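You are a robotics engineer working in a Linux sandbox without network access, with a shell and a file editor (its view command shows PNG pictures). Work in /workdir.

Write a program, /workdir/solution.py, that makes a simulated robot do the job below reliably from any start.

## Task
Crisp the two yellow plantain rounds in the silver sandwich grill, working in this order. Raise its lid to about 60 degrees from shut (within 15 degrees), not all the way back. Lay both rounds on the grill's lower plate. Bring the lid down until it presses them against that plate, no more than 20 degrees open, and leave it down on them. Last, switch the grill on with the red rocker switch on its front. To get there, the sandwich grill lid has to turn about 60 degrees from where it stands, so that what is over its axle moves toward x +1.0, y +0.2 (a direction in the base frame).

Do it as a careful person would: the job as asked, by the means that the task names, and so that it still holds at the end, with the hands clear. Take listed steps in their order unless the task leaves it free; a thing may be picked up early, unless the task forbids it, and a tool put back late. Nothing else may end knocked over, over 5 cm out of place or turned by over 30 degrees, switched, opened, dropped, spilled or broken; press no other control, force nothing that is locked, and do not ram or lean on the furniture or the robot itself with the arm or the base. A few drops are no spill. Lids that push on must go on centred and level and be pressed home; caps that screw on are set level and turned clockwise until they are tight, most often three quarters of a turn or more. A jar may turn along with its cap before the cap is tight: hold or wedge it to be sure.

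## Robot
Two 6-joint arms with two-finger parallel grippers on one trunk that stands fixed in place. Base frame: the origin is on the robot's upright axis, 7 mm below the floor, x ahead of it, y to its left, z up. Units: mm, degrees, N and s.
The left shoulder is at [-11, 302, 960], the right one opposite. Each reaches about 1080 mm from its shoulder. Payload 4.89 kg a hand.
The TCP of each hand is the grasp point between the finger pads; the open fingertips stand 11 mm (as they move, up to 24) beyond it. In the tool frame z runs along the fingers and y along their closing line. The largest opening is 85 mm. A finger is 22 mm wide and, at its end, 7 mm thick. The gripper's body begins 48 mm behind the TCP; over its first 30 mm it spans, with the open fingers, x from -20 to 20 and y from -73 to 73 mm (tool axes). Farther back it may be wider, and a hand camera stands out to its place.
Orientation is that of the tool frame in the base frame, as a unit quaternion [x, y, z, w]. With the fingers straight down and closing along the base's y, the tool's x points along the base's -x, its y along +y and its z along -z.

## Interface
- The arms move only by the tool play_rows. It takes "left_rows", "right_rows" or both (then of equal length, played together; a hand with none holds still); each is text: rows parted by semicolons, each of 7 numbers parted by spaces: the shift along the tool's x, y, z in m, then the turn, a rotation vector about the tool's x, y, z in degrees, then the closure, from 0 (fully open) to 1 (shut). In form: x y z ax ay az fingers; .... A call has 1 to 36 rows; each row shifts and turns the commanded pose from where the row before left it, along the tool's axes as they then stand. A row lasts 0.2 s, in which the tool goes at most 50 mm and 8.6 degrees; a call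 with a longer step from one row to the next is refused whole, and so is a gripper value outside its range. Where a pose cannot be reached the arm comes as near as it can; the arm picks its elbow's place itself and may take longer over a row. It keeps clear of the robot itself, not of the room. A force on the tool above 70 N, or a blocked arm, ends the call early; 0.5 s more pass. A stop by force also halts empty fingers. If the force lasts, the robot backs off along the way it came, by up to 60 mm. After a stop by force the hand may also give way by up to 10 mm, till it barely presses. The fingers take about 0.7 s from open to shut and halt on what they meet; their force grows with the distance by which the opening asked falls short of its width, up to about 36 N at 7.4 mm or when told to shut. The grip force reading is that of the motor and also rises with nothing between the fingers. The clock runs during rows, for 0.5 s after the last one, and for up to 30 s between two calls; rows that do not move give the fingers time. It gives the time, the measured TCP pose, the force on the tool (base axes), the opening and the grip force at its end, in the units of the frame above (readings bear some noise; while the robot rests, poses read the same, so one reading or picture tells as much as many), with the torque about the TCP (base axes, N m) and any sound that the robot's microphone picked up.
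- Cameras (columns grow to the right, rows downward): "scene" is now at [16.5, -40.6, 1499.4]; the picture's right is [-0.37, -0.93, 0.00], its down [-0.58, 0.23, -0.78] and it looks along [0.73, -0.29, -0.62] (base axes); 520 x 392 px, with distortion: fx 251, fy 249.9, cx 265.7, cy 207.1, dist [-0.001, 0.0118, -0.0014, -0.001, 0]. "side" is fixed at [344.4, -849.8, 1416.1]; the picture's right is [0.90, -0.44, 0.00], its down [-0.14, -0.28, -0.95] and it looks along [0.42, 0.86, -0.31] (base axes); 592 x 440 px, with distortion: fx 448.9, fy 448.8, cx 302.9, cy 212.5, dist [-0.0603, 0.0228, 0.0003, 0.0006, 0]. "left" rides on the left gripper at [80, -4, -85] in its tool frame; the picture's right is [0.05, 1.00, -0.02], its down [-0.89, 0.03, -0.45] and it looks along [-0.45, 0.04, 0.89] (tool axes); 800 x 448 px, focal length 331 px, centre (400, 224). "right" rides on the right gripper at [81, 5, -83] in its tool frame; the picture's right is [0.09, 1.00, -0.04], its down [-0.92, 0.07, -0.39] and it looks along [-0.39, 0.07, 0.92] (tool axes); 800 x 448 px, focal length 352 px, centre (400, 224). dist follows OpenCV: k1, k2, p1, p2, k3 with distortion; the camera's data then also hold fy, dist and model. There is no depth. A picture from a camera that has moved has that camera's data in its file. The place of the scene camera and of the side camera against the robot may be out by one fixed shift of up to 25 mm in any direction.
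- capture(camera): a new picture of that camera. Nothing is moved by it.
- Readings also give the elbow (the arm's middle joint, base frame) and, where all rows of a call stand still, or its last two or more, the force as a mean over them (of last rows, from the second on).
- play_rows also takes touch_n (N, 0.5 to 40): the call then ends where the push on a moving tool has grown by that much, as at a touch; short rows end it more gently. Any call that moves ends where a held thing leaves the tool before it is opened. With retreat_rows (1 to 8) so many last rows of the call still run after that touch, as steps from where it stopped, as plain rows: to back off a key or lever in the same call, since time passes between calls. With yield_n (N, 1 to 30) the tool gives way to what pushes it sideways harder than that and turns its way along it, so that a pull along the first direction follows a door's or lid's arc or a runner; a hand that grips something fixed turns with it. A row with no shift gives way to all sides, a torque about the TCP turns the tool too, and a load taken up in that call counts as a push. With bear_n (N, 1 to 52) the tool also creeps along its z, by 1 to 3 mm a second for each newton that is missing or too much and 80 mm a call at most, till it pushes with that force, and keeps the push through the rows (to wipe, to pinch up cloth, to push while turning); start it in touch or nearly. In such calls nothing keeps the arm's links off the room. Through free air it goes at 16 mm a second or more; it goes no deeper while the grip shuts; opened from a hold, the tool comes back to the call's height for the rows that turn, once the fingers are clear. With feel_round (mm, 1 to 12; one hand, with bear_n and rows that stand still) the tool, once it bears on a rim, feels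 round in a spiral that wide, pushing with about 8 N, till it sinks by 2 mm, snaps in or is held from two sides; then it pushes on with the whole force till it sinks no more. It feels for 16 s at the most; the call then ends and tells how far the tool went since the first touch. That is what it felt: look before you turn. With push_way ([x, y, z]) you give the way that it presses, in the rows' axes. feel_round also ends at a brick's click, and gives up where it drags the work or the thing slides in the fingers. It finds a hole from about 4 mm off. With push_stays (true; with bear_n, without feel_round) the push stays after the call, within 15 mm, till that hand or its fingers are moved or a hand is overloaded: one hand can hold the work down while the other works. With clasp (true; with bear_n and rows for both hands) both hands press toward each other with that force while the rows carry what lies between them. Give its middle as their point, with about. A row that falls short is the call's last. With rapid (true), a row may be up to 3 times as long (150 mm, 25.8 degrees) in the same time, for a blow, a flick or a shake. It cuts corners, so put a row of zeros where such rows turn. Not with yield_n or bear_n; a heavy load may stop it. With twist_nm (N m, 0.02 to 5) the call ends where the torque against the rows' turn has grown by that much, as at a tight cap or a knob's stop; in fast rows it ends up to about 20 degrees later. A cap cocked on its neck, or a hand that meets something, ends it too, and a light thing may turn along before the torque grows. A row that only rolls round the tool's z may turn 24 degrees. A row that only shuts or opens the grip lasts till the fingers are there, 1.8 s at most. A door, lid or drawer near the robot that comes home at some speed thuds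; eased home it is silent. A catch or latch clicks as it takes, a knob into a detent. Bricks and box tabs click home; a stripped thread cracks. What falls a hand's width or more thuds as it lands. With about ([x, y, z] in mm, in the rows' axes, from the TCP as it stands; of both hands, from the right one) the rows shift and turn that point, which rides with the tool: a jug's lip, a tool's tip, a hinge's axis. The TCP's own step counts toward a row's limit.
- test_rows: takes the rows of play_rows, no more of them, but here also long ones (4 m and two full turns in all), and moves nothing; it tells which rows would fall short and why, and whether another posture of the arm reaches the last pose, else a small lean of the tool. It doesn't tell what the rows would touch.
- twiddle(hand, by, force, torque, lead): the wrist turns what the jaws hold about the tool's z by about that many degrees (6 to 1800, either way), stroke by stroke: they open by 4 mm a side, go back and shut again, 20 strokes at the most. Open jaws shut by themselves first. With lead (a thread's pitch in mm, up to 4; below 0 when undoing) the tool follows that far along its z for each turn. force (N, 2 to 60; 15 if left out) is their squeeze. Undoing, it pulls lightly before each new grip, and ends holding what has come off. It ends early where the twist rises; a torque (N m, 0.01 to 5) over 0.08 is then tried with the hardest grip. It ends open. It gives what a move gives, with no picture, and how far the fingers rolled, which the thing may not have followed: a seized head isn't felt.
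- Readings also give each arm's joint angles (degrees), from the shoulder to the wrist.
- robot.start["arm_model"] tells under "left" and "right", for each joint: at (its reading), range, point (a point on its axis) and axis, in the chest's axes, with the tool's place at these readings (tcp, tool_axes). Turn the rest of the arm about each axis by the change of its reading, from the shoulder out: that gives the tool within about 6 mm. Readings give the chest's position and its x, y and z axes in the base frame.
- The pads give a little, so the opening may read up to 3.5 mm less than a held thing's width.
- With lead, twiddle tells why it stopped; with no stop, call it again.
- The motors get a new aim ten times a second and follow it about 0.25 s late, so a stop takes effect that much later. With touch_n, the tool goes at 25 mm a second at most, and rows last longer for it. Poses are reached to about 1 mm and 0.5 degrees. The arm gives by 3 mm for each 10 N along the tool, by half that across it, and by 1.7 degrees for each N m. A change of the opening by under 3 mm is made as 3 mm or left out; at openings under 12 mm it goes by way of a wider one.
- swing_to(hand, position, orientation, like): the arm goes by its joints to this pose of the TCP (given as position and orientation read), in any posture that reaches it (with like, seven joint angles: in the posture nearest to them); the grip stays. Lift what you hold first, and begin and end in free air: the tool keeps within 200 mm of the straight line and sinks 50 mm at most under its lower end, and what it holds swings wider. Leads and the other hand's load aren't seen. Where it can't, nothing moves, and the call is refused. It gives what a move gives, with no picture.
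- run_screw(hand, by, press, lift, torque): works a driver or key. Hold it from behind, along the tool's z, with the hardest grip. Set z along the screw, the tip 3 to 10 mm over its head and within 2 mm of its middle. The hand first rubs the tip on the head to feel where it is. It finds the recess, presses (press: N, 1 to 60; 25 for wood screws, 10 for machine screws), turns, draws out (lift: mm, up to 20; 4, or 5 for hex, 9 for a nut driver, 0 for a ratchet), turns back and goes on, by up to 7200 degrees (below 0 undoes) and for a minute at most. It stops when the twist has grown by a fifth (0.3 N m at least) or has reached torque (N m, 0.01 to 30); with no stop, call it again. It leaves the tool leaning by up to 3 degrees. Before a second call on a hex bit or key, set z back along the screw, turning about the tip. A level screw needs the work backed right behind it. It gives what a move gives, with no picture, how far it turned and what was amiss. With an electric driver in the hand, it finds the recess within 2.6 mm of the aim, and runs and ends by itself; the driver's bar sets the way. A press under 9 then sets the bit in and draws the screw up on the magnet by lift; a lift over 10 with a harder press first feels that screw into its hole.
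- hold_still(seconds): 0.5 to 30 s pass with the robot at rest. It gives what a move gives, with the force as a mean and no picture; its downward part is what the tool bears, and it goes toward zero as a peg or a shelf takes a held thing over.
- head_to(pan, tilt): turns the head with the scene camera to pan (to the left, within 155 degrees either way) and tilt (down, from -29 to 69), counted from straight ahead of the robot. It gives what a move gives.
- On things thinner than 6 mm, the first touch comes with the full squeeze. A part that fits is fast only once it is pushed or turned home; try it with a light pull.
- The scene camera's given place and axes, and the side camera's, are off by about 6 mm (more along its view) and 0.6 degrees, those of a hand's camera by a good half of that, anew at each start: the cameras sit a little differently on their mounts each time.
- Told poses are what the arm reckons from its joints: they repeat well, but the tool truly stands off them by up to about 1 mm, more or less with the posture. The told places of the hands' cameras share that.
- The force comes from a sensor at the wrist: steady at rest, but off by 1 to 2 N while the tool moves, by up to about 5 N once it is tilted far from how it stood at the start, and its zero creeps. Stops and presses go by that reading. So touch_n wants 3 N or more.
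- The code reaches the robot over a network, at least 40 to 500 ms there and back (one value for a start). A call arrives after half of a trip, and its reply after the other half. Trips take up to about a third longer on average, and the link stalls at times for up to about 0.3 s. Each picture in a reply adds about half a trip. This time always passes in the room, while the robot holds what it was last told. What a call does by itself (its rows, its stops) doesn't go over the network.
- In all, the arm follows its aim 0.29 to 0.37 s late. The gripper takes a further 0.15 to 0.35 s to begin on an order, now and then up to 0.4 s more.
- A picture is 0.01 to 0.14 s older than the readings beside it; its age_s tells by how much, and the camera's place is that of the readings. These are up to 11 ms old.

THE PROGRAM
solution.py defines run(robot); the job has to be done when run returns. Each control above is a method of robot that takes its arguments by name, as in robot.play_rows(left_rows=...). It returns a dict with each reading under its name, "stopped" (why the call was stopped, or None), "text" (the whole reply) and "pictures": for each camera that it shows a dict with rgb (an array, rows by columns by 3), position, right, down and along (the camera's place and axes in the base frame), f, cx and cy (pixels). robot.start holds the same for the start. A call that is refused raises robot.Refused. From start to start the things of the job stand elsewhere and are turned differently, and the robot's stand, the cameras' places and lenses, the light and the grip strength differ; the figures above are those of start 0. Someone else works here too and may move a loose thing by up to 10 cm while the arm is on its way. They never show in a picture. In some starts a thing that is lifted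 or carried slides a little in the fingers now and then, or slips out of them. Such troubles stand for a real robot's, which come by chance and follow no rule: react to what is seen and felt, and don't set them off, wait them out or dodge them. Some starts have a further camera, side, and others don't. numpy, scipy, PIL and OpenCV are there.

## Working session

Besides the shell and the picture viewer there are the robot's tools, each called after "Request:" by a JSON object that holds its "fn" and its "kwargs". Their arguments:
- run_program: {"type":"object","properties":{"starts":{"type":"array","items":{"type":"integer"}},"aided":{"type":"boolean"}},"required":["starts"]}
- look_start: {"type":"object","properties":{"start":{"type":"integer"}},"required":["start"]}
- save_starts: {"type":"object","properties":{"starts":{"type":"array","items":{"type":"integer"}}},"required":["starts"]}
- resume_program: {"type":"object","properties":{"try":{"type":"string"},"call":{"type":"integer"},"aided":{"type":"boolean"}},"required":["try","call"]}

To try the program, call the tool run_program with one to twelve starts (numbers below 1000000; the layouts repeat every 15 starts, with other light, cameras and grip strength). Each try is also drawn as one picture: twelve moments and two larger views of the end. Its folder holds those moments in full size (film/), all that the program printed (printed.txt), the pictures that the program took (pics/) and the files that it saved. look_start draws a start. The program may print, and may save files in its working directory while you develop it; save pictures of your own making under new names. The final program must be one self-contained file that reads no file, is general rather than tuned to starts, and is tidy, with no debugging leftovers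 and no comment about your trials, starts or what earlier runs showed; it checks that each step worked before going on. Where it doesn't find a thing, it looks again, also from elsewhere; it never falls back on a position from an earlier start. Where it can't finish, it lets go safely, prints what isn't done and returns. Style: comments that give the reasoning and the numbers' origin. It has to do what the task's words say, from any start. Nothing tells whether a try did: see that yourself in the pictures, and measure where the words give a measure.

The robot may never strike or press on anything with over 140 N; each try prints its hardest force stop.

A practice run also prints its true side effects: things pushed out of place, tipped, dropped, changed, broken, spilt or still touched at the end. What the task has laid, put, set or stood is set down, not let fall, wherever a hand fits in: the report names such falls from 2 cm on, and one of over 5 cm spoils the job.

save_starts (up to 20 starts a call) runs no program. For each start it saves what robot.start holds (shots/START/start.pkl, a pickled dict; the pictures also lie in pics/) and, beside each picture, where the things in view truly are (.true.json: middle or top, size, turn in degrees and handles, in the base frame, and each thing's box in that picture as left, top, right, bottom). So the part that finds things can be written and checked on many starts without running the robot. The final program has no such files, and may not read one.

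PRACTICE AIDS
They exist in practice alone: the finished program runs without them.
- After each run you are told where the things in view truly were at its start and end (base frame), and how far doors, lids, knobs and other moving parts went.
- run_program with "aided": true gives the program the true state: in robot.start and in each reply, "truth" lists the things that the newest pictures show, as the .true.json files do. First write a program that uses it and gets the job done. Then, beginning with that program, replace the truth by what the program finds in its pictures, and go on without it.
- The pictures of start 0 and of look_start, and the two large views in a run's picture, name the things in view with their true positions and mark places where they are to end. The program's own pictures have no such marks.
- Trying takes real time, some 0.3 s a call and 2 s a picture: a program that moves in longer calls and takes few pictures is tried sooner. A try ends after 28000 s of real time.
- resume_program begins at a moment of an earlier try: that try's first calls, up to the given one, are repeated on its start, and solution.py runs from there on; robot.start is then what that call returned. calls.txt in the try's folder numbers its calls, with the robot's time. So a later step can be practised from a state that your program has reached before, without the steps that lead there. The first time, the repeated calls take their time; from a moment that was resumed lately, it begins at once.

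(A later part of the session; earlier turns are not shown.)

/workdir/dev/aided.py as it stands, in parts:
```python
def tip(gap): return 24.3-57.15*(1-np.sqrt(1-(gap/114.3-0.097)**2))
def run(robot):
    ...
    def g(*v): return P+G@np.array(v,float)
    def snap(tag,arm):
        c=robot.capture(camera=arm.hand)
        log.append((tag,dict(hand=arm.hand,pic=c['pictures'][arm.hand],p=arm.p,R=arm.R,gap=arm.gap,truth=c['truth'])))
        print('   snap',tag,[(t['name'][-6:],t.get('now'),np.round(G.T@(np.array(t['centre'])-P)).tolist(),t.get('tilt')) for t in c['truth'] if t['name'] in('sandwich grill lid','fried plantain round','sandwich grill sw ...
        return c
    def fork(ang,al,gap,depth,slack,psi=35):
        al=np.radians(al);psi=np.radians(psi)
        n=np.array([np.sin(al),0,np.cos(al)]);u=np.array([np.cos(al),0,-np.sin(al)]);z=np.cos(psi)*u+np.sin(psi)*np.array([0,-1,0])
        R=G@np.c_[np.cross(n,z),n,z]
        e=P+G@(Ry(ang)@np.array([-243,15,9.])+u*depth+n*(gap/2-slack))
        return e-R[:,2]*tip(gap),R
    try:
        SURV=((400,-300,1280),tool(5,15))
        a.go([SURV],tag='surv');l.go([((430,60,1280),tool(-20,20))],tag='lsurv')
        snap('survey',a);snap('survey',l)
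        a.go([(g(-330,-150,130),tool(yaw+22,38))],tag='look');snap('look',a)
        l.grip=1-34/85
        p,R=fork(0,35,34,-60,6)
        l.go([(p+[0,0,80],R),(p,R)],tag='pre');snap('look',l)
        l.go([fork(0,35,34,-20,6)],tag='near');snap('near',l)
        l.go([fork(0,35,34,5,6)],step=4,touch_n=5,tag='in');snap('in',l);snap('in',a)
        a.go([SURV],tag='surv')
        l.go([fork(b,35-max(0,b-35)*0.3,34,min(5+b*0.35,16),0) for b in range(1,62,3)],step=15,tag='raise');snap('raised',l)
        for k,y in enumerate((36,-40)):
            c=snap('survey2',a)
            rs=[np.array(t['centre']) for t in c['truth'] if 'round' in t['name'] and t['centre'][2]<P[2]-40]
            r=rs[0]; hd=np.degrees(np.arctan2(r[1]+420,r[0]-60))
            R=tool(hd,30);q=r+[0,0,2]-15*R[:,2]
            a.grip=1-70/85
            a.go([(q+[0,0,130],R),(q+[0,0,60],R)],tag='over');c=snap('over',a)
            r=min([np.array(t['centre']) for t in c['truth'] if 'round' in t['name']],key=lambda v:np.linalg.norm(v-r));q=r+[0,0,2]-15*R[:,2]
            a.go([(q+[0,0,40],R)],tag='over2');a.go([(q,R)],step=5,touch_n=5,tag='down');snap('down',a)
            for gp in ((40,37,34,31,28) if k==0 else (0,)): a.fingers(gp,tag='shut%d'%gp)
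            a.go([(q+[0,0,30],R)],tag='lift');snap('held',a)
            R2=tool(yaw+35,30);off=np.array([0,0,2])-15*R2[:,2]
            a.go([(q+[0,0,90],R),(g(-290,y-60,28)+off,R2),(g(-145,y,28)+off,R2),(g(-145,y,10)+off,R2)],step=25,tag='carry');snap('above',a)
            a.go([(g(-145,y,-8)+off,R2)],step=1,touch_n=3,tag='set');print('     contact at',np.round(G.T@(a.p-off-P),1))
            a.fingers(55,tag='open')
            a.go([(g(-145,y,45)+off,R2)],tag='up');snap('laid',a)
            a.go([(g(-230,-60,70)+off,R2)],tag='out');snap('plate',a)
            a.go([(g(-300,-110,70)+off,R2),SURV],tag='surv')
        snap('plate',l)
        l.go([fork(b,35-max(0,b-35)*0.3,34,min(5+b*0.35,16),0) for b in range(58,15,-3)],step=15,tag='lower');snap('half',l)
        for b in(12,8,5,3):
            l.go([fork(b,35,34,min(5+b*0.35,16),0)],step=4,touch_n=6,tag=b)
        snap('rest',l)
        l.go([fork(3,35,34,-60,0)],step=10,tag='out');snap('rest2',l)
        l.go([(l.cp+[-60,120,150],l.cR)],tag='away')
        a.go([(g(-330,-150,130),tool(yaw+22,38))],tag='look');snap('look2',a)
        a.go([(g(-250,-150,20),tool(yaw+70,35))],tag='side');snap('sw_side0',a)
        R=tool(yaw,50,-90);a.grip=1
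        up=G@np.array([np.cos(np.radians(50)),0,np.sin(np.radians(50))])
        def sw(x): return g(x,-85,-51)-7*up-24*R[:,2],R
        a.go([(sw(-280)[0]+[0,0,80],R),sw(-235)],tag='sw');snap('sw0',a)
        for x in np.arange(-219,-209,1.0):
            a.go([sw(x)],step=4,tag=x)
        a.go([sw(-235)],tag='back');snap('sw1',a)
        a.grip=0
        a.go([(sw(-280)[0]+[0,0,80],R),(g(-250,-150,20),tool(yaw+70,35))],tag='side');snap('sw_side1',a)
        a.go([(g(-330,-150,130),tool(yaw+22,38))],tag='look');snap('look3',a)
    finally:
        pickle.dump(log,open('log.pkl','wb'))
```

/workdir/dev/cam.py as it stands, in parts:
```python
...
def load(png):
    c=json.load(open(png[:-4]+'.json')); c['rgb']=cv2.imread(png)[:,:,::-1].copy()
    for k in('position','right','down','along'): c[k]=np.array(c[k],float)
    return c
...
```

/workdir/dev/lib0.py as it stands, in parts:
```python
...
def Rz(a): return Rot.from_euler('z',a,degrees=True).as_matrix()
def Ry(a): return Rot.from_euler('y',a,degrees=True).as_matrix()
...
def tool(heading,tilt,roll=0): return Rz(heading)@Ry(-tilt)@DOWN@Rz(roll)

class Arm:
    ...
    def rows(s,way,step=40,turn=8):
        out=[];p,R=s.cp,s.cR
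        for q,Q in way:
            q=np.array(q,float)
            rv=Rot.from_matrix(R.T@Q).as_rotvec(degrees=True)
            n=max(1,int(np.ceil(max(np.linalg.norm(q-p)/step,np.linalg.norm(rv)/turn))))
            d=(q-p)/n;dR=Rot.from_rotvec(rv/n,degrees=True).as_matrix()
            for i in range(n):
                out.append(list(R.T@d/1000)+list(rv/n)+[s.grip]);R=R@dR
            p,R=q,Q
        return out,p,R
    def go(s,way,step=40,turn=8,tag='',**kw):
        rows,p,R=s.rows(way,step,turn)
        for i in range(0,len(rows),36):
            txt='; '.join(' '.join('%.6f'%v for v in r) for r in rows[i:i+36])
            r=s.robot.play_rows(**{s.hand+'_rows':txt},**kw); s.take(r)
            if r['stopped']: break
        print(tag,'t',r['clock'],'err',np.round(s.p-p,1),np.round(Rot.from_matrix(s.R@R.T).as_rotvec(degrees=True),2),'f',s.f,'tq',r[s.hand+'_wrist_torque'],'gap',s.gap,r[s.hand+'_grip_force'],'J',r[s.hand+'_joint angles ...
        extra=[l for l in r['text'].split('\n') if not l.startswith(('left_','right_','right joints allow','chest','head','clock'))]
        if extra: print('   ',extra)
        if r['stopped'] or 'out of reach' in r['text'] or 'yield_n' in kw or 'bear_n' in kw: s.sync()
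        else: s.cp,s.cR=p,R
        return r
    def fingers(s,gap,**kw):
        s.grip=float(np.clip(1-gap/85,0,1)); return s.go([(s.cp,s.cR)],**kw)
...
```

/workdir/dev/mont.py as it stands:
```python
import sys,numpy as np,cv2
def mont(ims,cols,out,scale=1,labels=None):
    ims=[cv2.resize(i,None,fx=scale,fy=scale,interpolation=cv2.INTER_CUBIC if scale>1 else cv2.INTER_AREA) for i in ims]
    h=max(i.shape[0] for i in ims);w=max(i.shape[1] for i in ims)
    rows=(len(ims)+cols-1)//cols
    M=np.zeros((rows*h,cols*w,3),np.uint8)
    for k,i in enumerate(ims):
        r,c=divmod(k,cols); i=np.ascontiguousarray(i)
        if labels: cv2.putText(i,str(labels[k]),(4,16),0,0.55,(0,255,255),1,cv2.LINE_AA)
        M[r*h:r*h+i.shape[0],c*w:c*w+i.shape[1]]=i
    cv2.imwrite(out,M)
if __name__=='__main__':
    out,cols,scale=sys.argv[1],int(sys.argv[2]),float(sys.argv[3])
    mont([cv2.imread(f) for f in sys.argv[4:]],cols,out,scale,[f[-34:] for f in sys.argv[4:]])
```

```bash
cd /workdir; ls runs/004_start3; sed -E 's/ tq \[[^]]*\]//; s/ J \[[^]]*\]//; s/ stop None \[\]//' runs/004_start3/printed.txt | grep -v "snap \(surv\|look\|near\|in\|over\|plate\|sw\)" | head -68 | cut -c1-210
cat > dev/showlog.py <<'E'
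import pickle,sys
from mont import mont
L=pickle.load(open(sys.argv[1]+'/log.pkl','rb'))[1:]
tags=sys.argv[4:]
L=[(i,t,d) for i,(t,d) in enumerate(L) if not tags or t in tags or str(i) in tags]
mont([d['pic']['rgb'][:,:,::-1] for i,t,d in L],int(sys.argv[2]),'/workdir/pics/m.png',float(sys.argv[3]),[f"{i} {t} {d['hand']}" for i,t,d in L])
E
python3 dev/showlog.py runs/004_start3 3 0.8 0 1 2 3 5 6 7 8 9 10 11 13 14 22 23 26 27 28 29 30 31
```

```text
calls.txt
film
film.png
log.pkl
pics
printed.txt
solution.py
surv t 2.7 err [ 0.4 -0.4 -0.1] [-0.06  0.05 -0.15] f [-0.3 -1.2 -0.4] gap 85.3 0.0
lsurv t 4.7 err [-0.9  0.7 -0.1] [ 0.19  0.09 -0.2 ] f [-1.4 -0.2 -0.1] gap 85.3 0.1
    ["left joints allow a turn about the tool's z of: [180.0, -160.0]"]
look t 8.8 err [ 0.4 -0.1 -0.3] [-0.14  0.34  0.15] f [-1.5 -2.6 -1.5] gap 85.3 0.0
pre t 13.3 err [-0.5 -0.1 -0.1] [-0.15  0.06  0.15] f [-3.  -2.7 -0.4] gap 34.5 0.1
    ["left joints allow a turn about the tool's z of: [100.0, -240.0]"]
near t 15.5 err [-0.1  0.1 -0.5] [-0.1   0.28  0.12] f [-4.1 -1.8  0.1] gap 34.5 0.1
    ["left joints allow a turn about the tool's z of: [100.0, -240.0]"]
in t 18.9 err [-5.1 -0.7  2.6] [-0.02  0.14  0.1 ] f [-5.4 -4.2 -0.2] gap 34.5 0.1 stop stopped in row 7 (left hand): the force on the tool changed by as much as was asked; the commanded pose now lies on the ro
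    ["left joints allow a turn about the tool's z of: [100.0, -240.0]", "stopped in row 7 (left hand): the force on the tool changed by as much as was asked; the commanded pose now lies on the row's line, as fa
surv t 23.0 err [ 1.  -0.5  0.8] [ 0.05  0.06 -0.14] f [ 0.1 -1.3  0. ] gap 85.3 0.0
raise t 28.3 err [-0.2 -0.3  0.8] [ 0.19 -0.08 -0.25] f [-5.  -2.8 -1.9] gap 35.1 1.1
    ["left joints allow a turn about the tool's z of: [100.0, -250.0]"]
   snap raised [('ll lid', 63.9, [-36.0, 0.0, 110.0], None), (' round', None, [-402.0, -355.0, -62.0], 0), (' round', None, [-335.0, 12.0, -62.0], 0), ('switch', -7.0, [-214.0, -85.0, -45.0], None)]
over t 33.1 err [ 0.2 -0.4  0.8] [-0.04  0.2   0.07] f [ 0.2 -1.4  0. ] gap 70.5 0.0
over2 t 35.2 err [ 0.5 -0.5  0.7] [-0.05  0.09  0.07] f [-0.6 -2.2 -0.1] gap 70.5 0.0
down t 38.9 err [-0.5 -0.1 -0.1] [-0.05  0.09  0.07] f [-1.  -2.4 -0.4] gap 70.5 0.0
   snap down [('ll lid', 64.0, [-36.0, 0.0, 110.0], None), (' round', None, [-402.0, -355.0, -62.0], 0), (' round', None, [-335.0, 12.0, -62.0], 0), ('switch', -7.0, [-214.0, -85.0, -45.0], None)]
shut40 t 41.6 err [-0.5 -0.1 -0.1] [-0.05  0.09  0.07] f [-1.  -2.7 -0.1] gap 40.3 0.2
shut37 t 43.7 err [-0.5 -0.1 -0.1] [-0.05  0.09  0.07] f [-0.9 -2.9 -0.6] gap 37.1 0.1
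shut34 t 45.7 err [-0.5 -0.1  0. ] [-0.05  0.09  0.07] f [-0.6 -2.7 -0.3] gap 34.5 0.9
shut31 t 47.2 err [-0.5 -0.2  0.1] [-0.05  0.09  0.07] f [-0.9 -2.8  0.2] gap 32.8 8.7
shut28 t 48.9 err [-0.6 -0.1  0.3] [-0.05  0.09  0.07] f [-0.7 -2.7  0.3] gap 31.3 14.5
lift t 50.2 err [-0.5 -0.5  0.2] [-0.05  0.09  0.07] f [-1.4 -1.7 -0.8] gap 31.3 14.9
   snap held [('ll lid', 64.0, [-36.0, 0.0, 110.0], None), (' round', None, [-402.0, -356.0, -32.0], 0), (' round', None, [-335.0, 12.0, -62.0], 0), ('switch', -7.0, [-214.0, -85.0, -45.0], None)]
carry t 57.0 err [ 0.2 -0.3 -0.2] [ 0.15 -0.11 -0.12] f [-1.7 -1.9 -0.6] gap 31.3 15.1
   snap above [('ll lid', 64.0, [-36.0, 0.0, 110.0], None), (' round', None, [-144.0, 36.0, 9.0], 0), (' round', None, [-335.0, 12.0, -62.0], 0), ('switch', -7.0, [-214.0, -85.0, -45.0], None)]
set t 61.6 err [ 0.2 -0.4  6.3] [ 0.15 -0.11 -0.12] f [-0.6 -2.3 -0.1] gap 31.3 15.0 stop stopped in row 14 (right hand): the force on the tool changed by as much as was asked; the commanded pose now lies on th
    ["stopped in row 14 (right hand): the force on the tool changed by as much as was asked; the commanded pose now lies on the row's line, as far along as the tool got"]
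     contact at [-144.8   35.5   -1.7]
open t 63.5 err [0. 0. 0.] [0. 0. 0.] f [-0.9 -3.1  0. ] gap 55.7 0.0
up t 65.1 err [ 0.2  0.1 -0.1] [-0.47  0.16 -0.12] f [-1.5 -1.7 -0.4] gap 55.7 0.1
   snap laid [('ll lid', 64.0, [-36.0, 0.0, 110.0], None), (' round', None, [-144.0, 36.0, -2.0], 0), (' round', None, [-335.0, 12.0, -62.0], 0), ('switch', -7.0, [-214.0, -85.0, -45.0], None)]
out t 67.8 err [0.5 0.3 0.7] [-0.27 -0.03 -0.08] f [-1.4 -1.4 -0.3] gap 55.7 0.0
surv t 72.0 err [1.3 0.8 1.6] [-0.25 -0.09  0.4 ] f [-0.1 -0.7 -0.5] gap 55.7 0.0
over t 76.0 err [ 0.5 -0.2  0.7] [-0.13  0.13  0.13] f [-1.2 -2.5 -0.6] gap 70.5 0.2
over2 t 78.1 err [ 0.7 -0.3  1.2] [-0.13  0.13  0.13] f [-1.7 -1.7 -0.7] gap 70.5 0.1
down t 80.8 err [ 0.8 -0.2  1.6] [-0.13  0.13  0.13] f [-1.7 -1.9  0.2] gap 70.5 0.0
   snap down [('ll lid', 63.9, [-36.0, 0.0, 110.0], None), (' round', None, [-144.0, 36.0, -2.0], 0), (' round', None, [-335.0, 12.0, -62.0], 0), ('switch', -7.0, [-214.0, -85.0, -45.0], None)]
shut0 t 83.7 err [ 0.2 -0.4  2.6] [-0.24  0.11  0.1 ] f [-2.6 -2.9  2.8] gap 20.0 47.1
lift t 85.0 err [ 0.1 -0.5  1.2] [-0.15  0.24  0.13] f [-1.7 -1.4 -1. ] gap 16.8 47.9
   snap held [('ll lid', 63.9, [-36.0, 0.0, 110.0], None), (' round', None, [-144.0, 36.0, -2.0], 0), (' round', None, [-334.0, 12.0, -33.0], 0), ('switch', -7.0, [-214.0, -85.0, -45.0], None)]
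carry t 90.2 err [0.6 0.8 1.3] [-0.34  0.06  0.04] f [-0.9 -1.7 -0.6] gap 15.9 47.8
   snap above [('ll lid', 63.9, [-36.0, 0.0, 110.0], None), (' round', None, [-144.0, 36.0, -2.0], 0), (' round', None, [-143.0, -39.0, 8.0], 0), ('switch', -7.0, [-214.0, -85.0, -45.0], None)]
set t 94.5 err [0.8 0.2 8.8] [-0.34  0.06  0.04] f [-2.2 -2.2  0.9] gap 15.9 47.8 stop stopped in row 13 (right hand): the force on the tool changed by as much as was asked; the commanded pose now lies on the r
    ["stopped in row 13 (right hand): the force on the tool changed by as much as was asked; the commanded pose now lies on the row's line, as far along as the tool got"]
     contact at [-144.2  -39.9    0.8]
open t 96.4 err [0.1 0.1 0. ] [0. 0. 0.] f [-2.1 -2.   0.5] gap 54.8 0.0
up t 98.0 err [-0.5 -0.4 -0.2] [ 0.22 -0.08  0.01] f [-1.6 -2.  -0.4] gap 54.8 0.0
   snap laid [('ll lid', 63.9, [-36.0, 0.0, 110.0], None), (' round', None, [-144.0, 36.0, -2.0], 0), (' round', None, [-143.0, -39.0, -2.0], 0), ('switch', -7.0, [-214.0, -85.0, -45.0], None)]
out t 100.5 err [ 0.5 -0.3 -0.6] [ 0.17 -0.25  0.01] f [-1.8 -1.8  0.1] gap 54.8 0.0
surv t 104.8 err [ 0.9 -1.  -0.1] [0.14 0.04 0.11] f [ 0.1 -0.9  0.1] gap 54.8 0.0
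lower t 110.4 err [-3.7 -0.1  1.6] [ 0.42 -0.35 -0.1 ] f [-10.1  -2.2   0.1] gap 31.9 2.3
    ["left joints allow a turn about the tool's z of: [100.0, -240.0]"]
   snap half [('ll lid', 16.5, [-106.0, 0.0, 48.0], None), (' round', None, [-144.0, 36.0, -2.0], 0), (' round', None, [-143.0, -39.0, -2.0], 0), ('switch', -7.0, [-214.0, -85.0, -45.0], None)]
12 t 113.0 err [ 0.7  0.3 13. ] [ 0.07 -0.05 -0.27] f [-6.2 -3.1 -1.3] gap 35.1 0.0 stop stopped in row 2 (left hand): the held thing left the tool; the commanded pose is now the measured one []
    ["left joints allow a turn about the tool's z of: [100.0, -240.0]", 'stopped in row 2 (left hand): the held thing left the tool; the commanded pose is now the measured one']
8 t 115.7 err [-1.7 -0.3  7.2] [ 0.35 -0.6  -0.16] f [-7.1 -1.3 -3.5] gap 31.9 0.8 stop stopped in row 8 (left hand): the force on the tool changed by as much as was asked; the commanded pose now lies on the ro
    ["left joints allow a turn about the tool's z of: [100.0, -240.0]", "stopped in row 8 (left hand): the force on the tool changed by as much as was asked; the commanded pose now lies on the row's line, as fa
5 t 117.9 err [-3.  -0.7  6.7] [ 0.02 -0.27 -0.52] f [-5.9 -2.3 -0.9] gap 35.7 0.3 stop stopped in row 5 (left hand): the force on the tool changed by as much as was asked; the commanded pose now lies on the ro
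    ["left joints allow a turn about the tool's z of: [100.0, -240.0]", "stopped in row 5 (left hand): the force on the tool changed by as much as was asked; the commanded pose now lies on the row's line, as fa
3 t 119.5 err [-1.9 -0.2 14.4] [ 0.14 -0.23 -0.37] f [-5.6 -2.2 -2.6] gap 33.9 0.0 stop stopped in row 1 (left hand): the held thing left the tool; the commanded pose is now the measured one []
    ["left joints allow a turn about the tool's z of: [100.0, -240.0]", 'stopped in row 1 (left hand): the held thing left the tool; the commanded pose is now the measured one']
   snap rest [('ll lid', 6.8, [-112.0, 0.0, 30.0], None), (' round', None, [-144.0, 36.0, -2.0], 0), (' round', None, [-143.0, -39.0, -2.0], 0), ('switch', -7.0, [-214.0, -85.0, -45.0], None)]
out t 122.6 err [ 0.1 -0.1 -0.5] [ 0.08 -0.24 -0.31] f [-3.5 -2.  -0.8] gap 33.9 0.1
    ["left joints allow a turn about the tool's z of: [100.0, -240.0]"]
   snap rest2 [('ll lid', 4.9, [-113.0, -1.0, 26.0], None), (' round', None, [-144.0, 36.0, -2.0], 0), (' round', None, [-143.0, -39.0, -2.0], 0), ('switch', -7.0, [-214.0, -85.0, -45.0], None)]
away t 125.6 err [0.5 0.6 0.4] [ 0.06 -0.32  0.08] f [-3.6 -2.2 -0.7] gap 33.9 0.1
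```

View /workdir/pics/m.png

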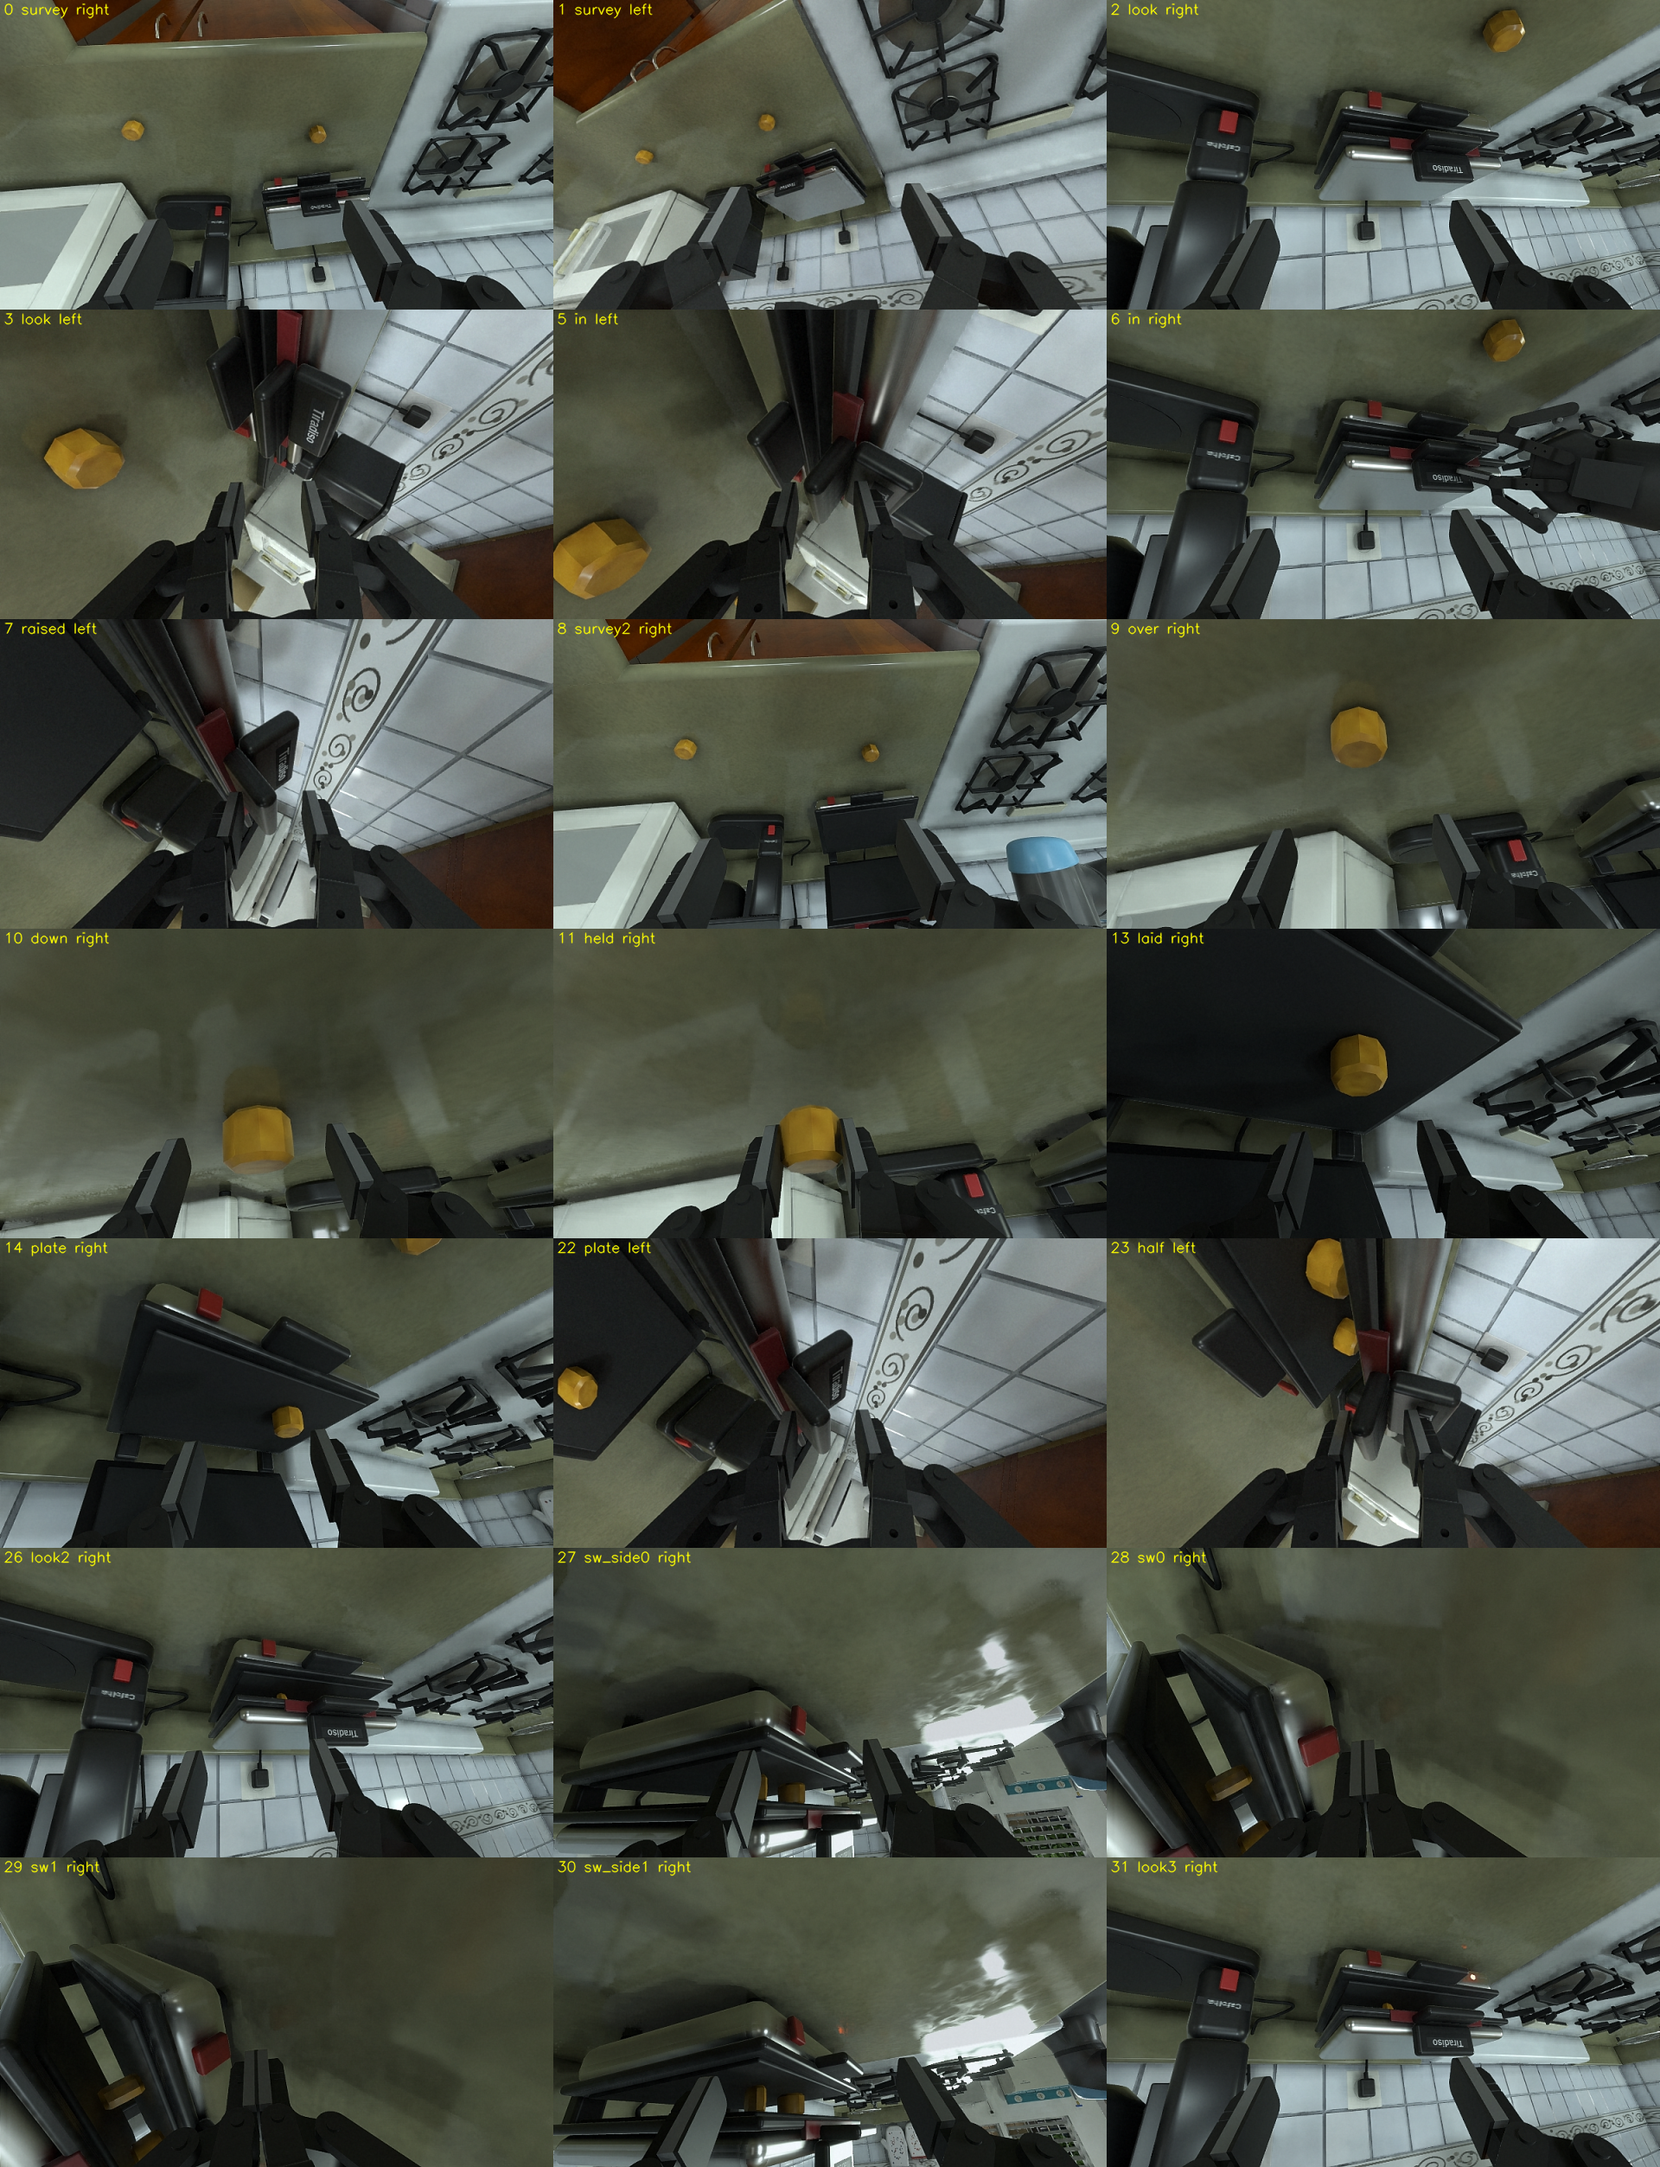

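```bash
cd /workdir; sed -i "s/'right joints allow',/'right joints allow','left joints allow','stopped in',/" dev/lib0.py
python3 - <<'E'
s=open('dev/lib0.py').read()
s=s.replace("for q,Q in way:\n","for q,Q,*gp in way:\n            if gp: s.grip=1-gp[0]/85\n")
open('dev/lib0.py','w').write(s)
s=open('dev/aided.py').read()
i=s.index('    def fork');j=s.index('    try:')
s=s[:i]+'''    def fork(ang,depth=16,psi=35):
        al=np.interp(ang,[35,60],[35,27]);gap=np.interp(ang,[36,57],[85,28]);m=max(al,ang)
        R=G@Ry(al)@Rz(-psi)@np.array([[0,0,1],[1,0,0],[0,1,0.]])
        c=P+G@(Ry(ang)@np.array([-243,15,9.])+Ry(m)@np.array([depth,0,0]))
        return c-R@np.array([9.5,-gap/2,tip(gap)-1.5]),R,gap
'''+s[j:]
i=s.index("        a.go([(g(-330,-150,130)");j=s.index("        for k,y in")
s=s[:i]+'''        l.go([((400,200,1250),tool(-20,20))],tag='lside')
        a.go([(g(-300,0,90),tool(yaw,35))],tag='front');snap('front',a)
        a.go([(g(-310,-130,100),tool(yaw+22,38))],tag='look');snap('look',a)
        p,R,_=fork(-1.5,-30)
        l.go([(p+[-30,20,80],R),(p,R)],tag='pre');snap('look',l);snap('lookb',a)
        l.go([fork(-1.5)],step=4,touch_n=6,tag='in');snap('in',l)
        a.go([SURV],tag='surv')
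        l.go([fork(b) for b in np.arange(0,60.1,2)],step=15,tag='raise');snap('raised',l)
        l.go([fork(58.5)],tag='slack');snap('slack',l)
'''+s[j:]
s=s.replace("for gp in ((40,37,34,31,28) if k==0 else (0,)): a.fingers(gp,tag='shut%d'%gp)","""gp=38
            for it in range(7):
                rr=a.go([(q,R,gp+5),(q,R,gp)],tag='shut%.1f'%gp);F=rr['right_grip_force']
                if F>3.5: break
                gp-=np.clip((5-F)/2.6,0.6,2)""")
i=s.index("        snap('plate',l)");j=s.index("        R=tool(yaw,50,-90)")
s=s[:i]+'''        l.go([fork(b) for b in range(58,15,-2)],step=15,tag='lower');snap('half',l)
        l.go([fork(b) for b in range(15,1,-1)],step=3,tag='rest');snap('rest',l)
        l.go([fork(2,-30)],step=10,tag='out')
        l.go([(l.cp+[-100,150,120],l.cR)],tag='away')
        a.go([(g(-300,0,90),tool(yaw,35),85)],tag='front');snap('front2',a)
        a.go([(g(-290,0,40),tool(yaw,50),85)],tag='low');snap('low2',a)
'''+s[j:]
i=s.index("        for x in np.arange(-219");j=s.index("    finally")
s=s[:i]+'''        for x in np.arange(-218,-206,1.0):
            if 'click' in a.go([sw(x)],step=4,tag=x)['text']: break
        a.go([sw(-235)],tag='back')
        a.go([(sw(-280)[0]+[0,0,80],R),(g(-290,0,40),tool(yaw,50),85)],tag='low');snap('low3',a)
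        a.go([(g(-300,0,90),tool(yaw,35),85)],tag='front');snap('front3',a)
'''+s[j:]
s=s.replace("g(x,-85,-51)","g(x,-85,-52)").replace(";snap('sw0',a)","").replace(";snap('down',a)","").replace(";snap('held',a)","")
open('dev/aided.py','w').write(s)
E
cat dev/lib0.py dev/aided.py > solution.py
```

```text
(no output)
```

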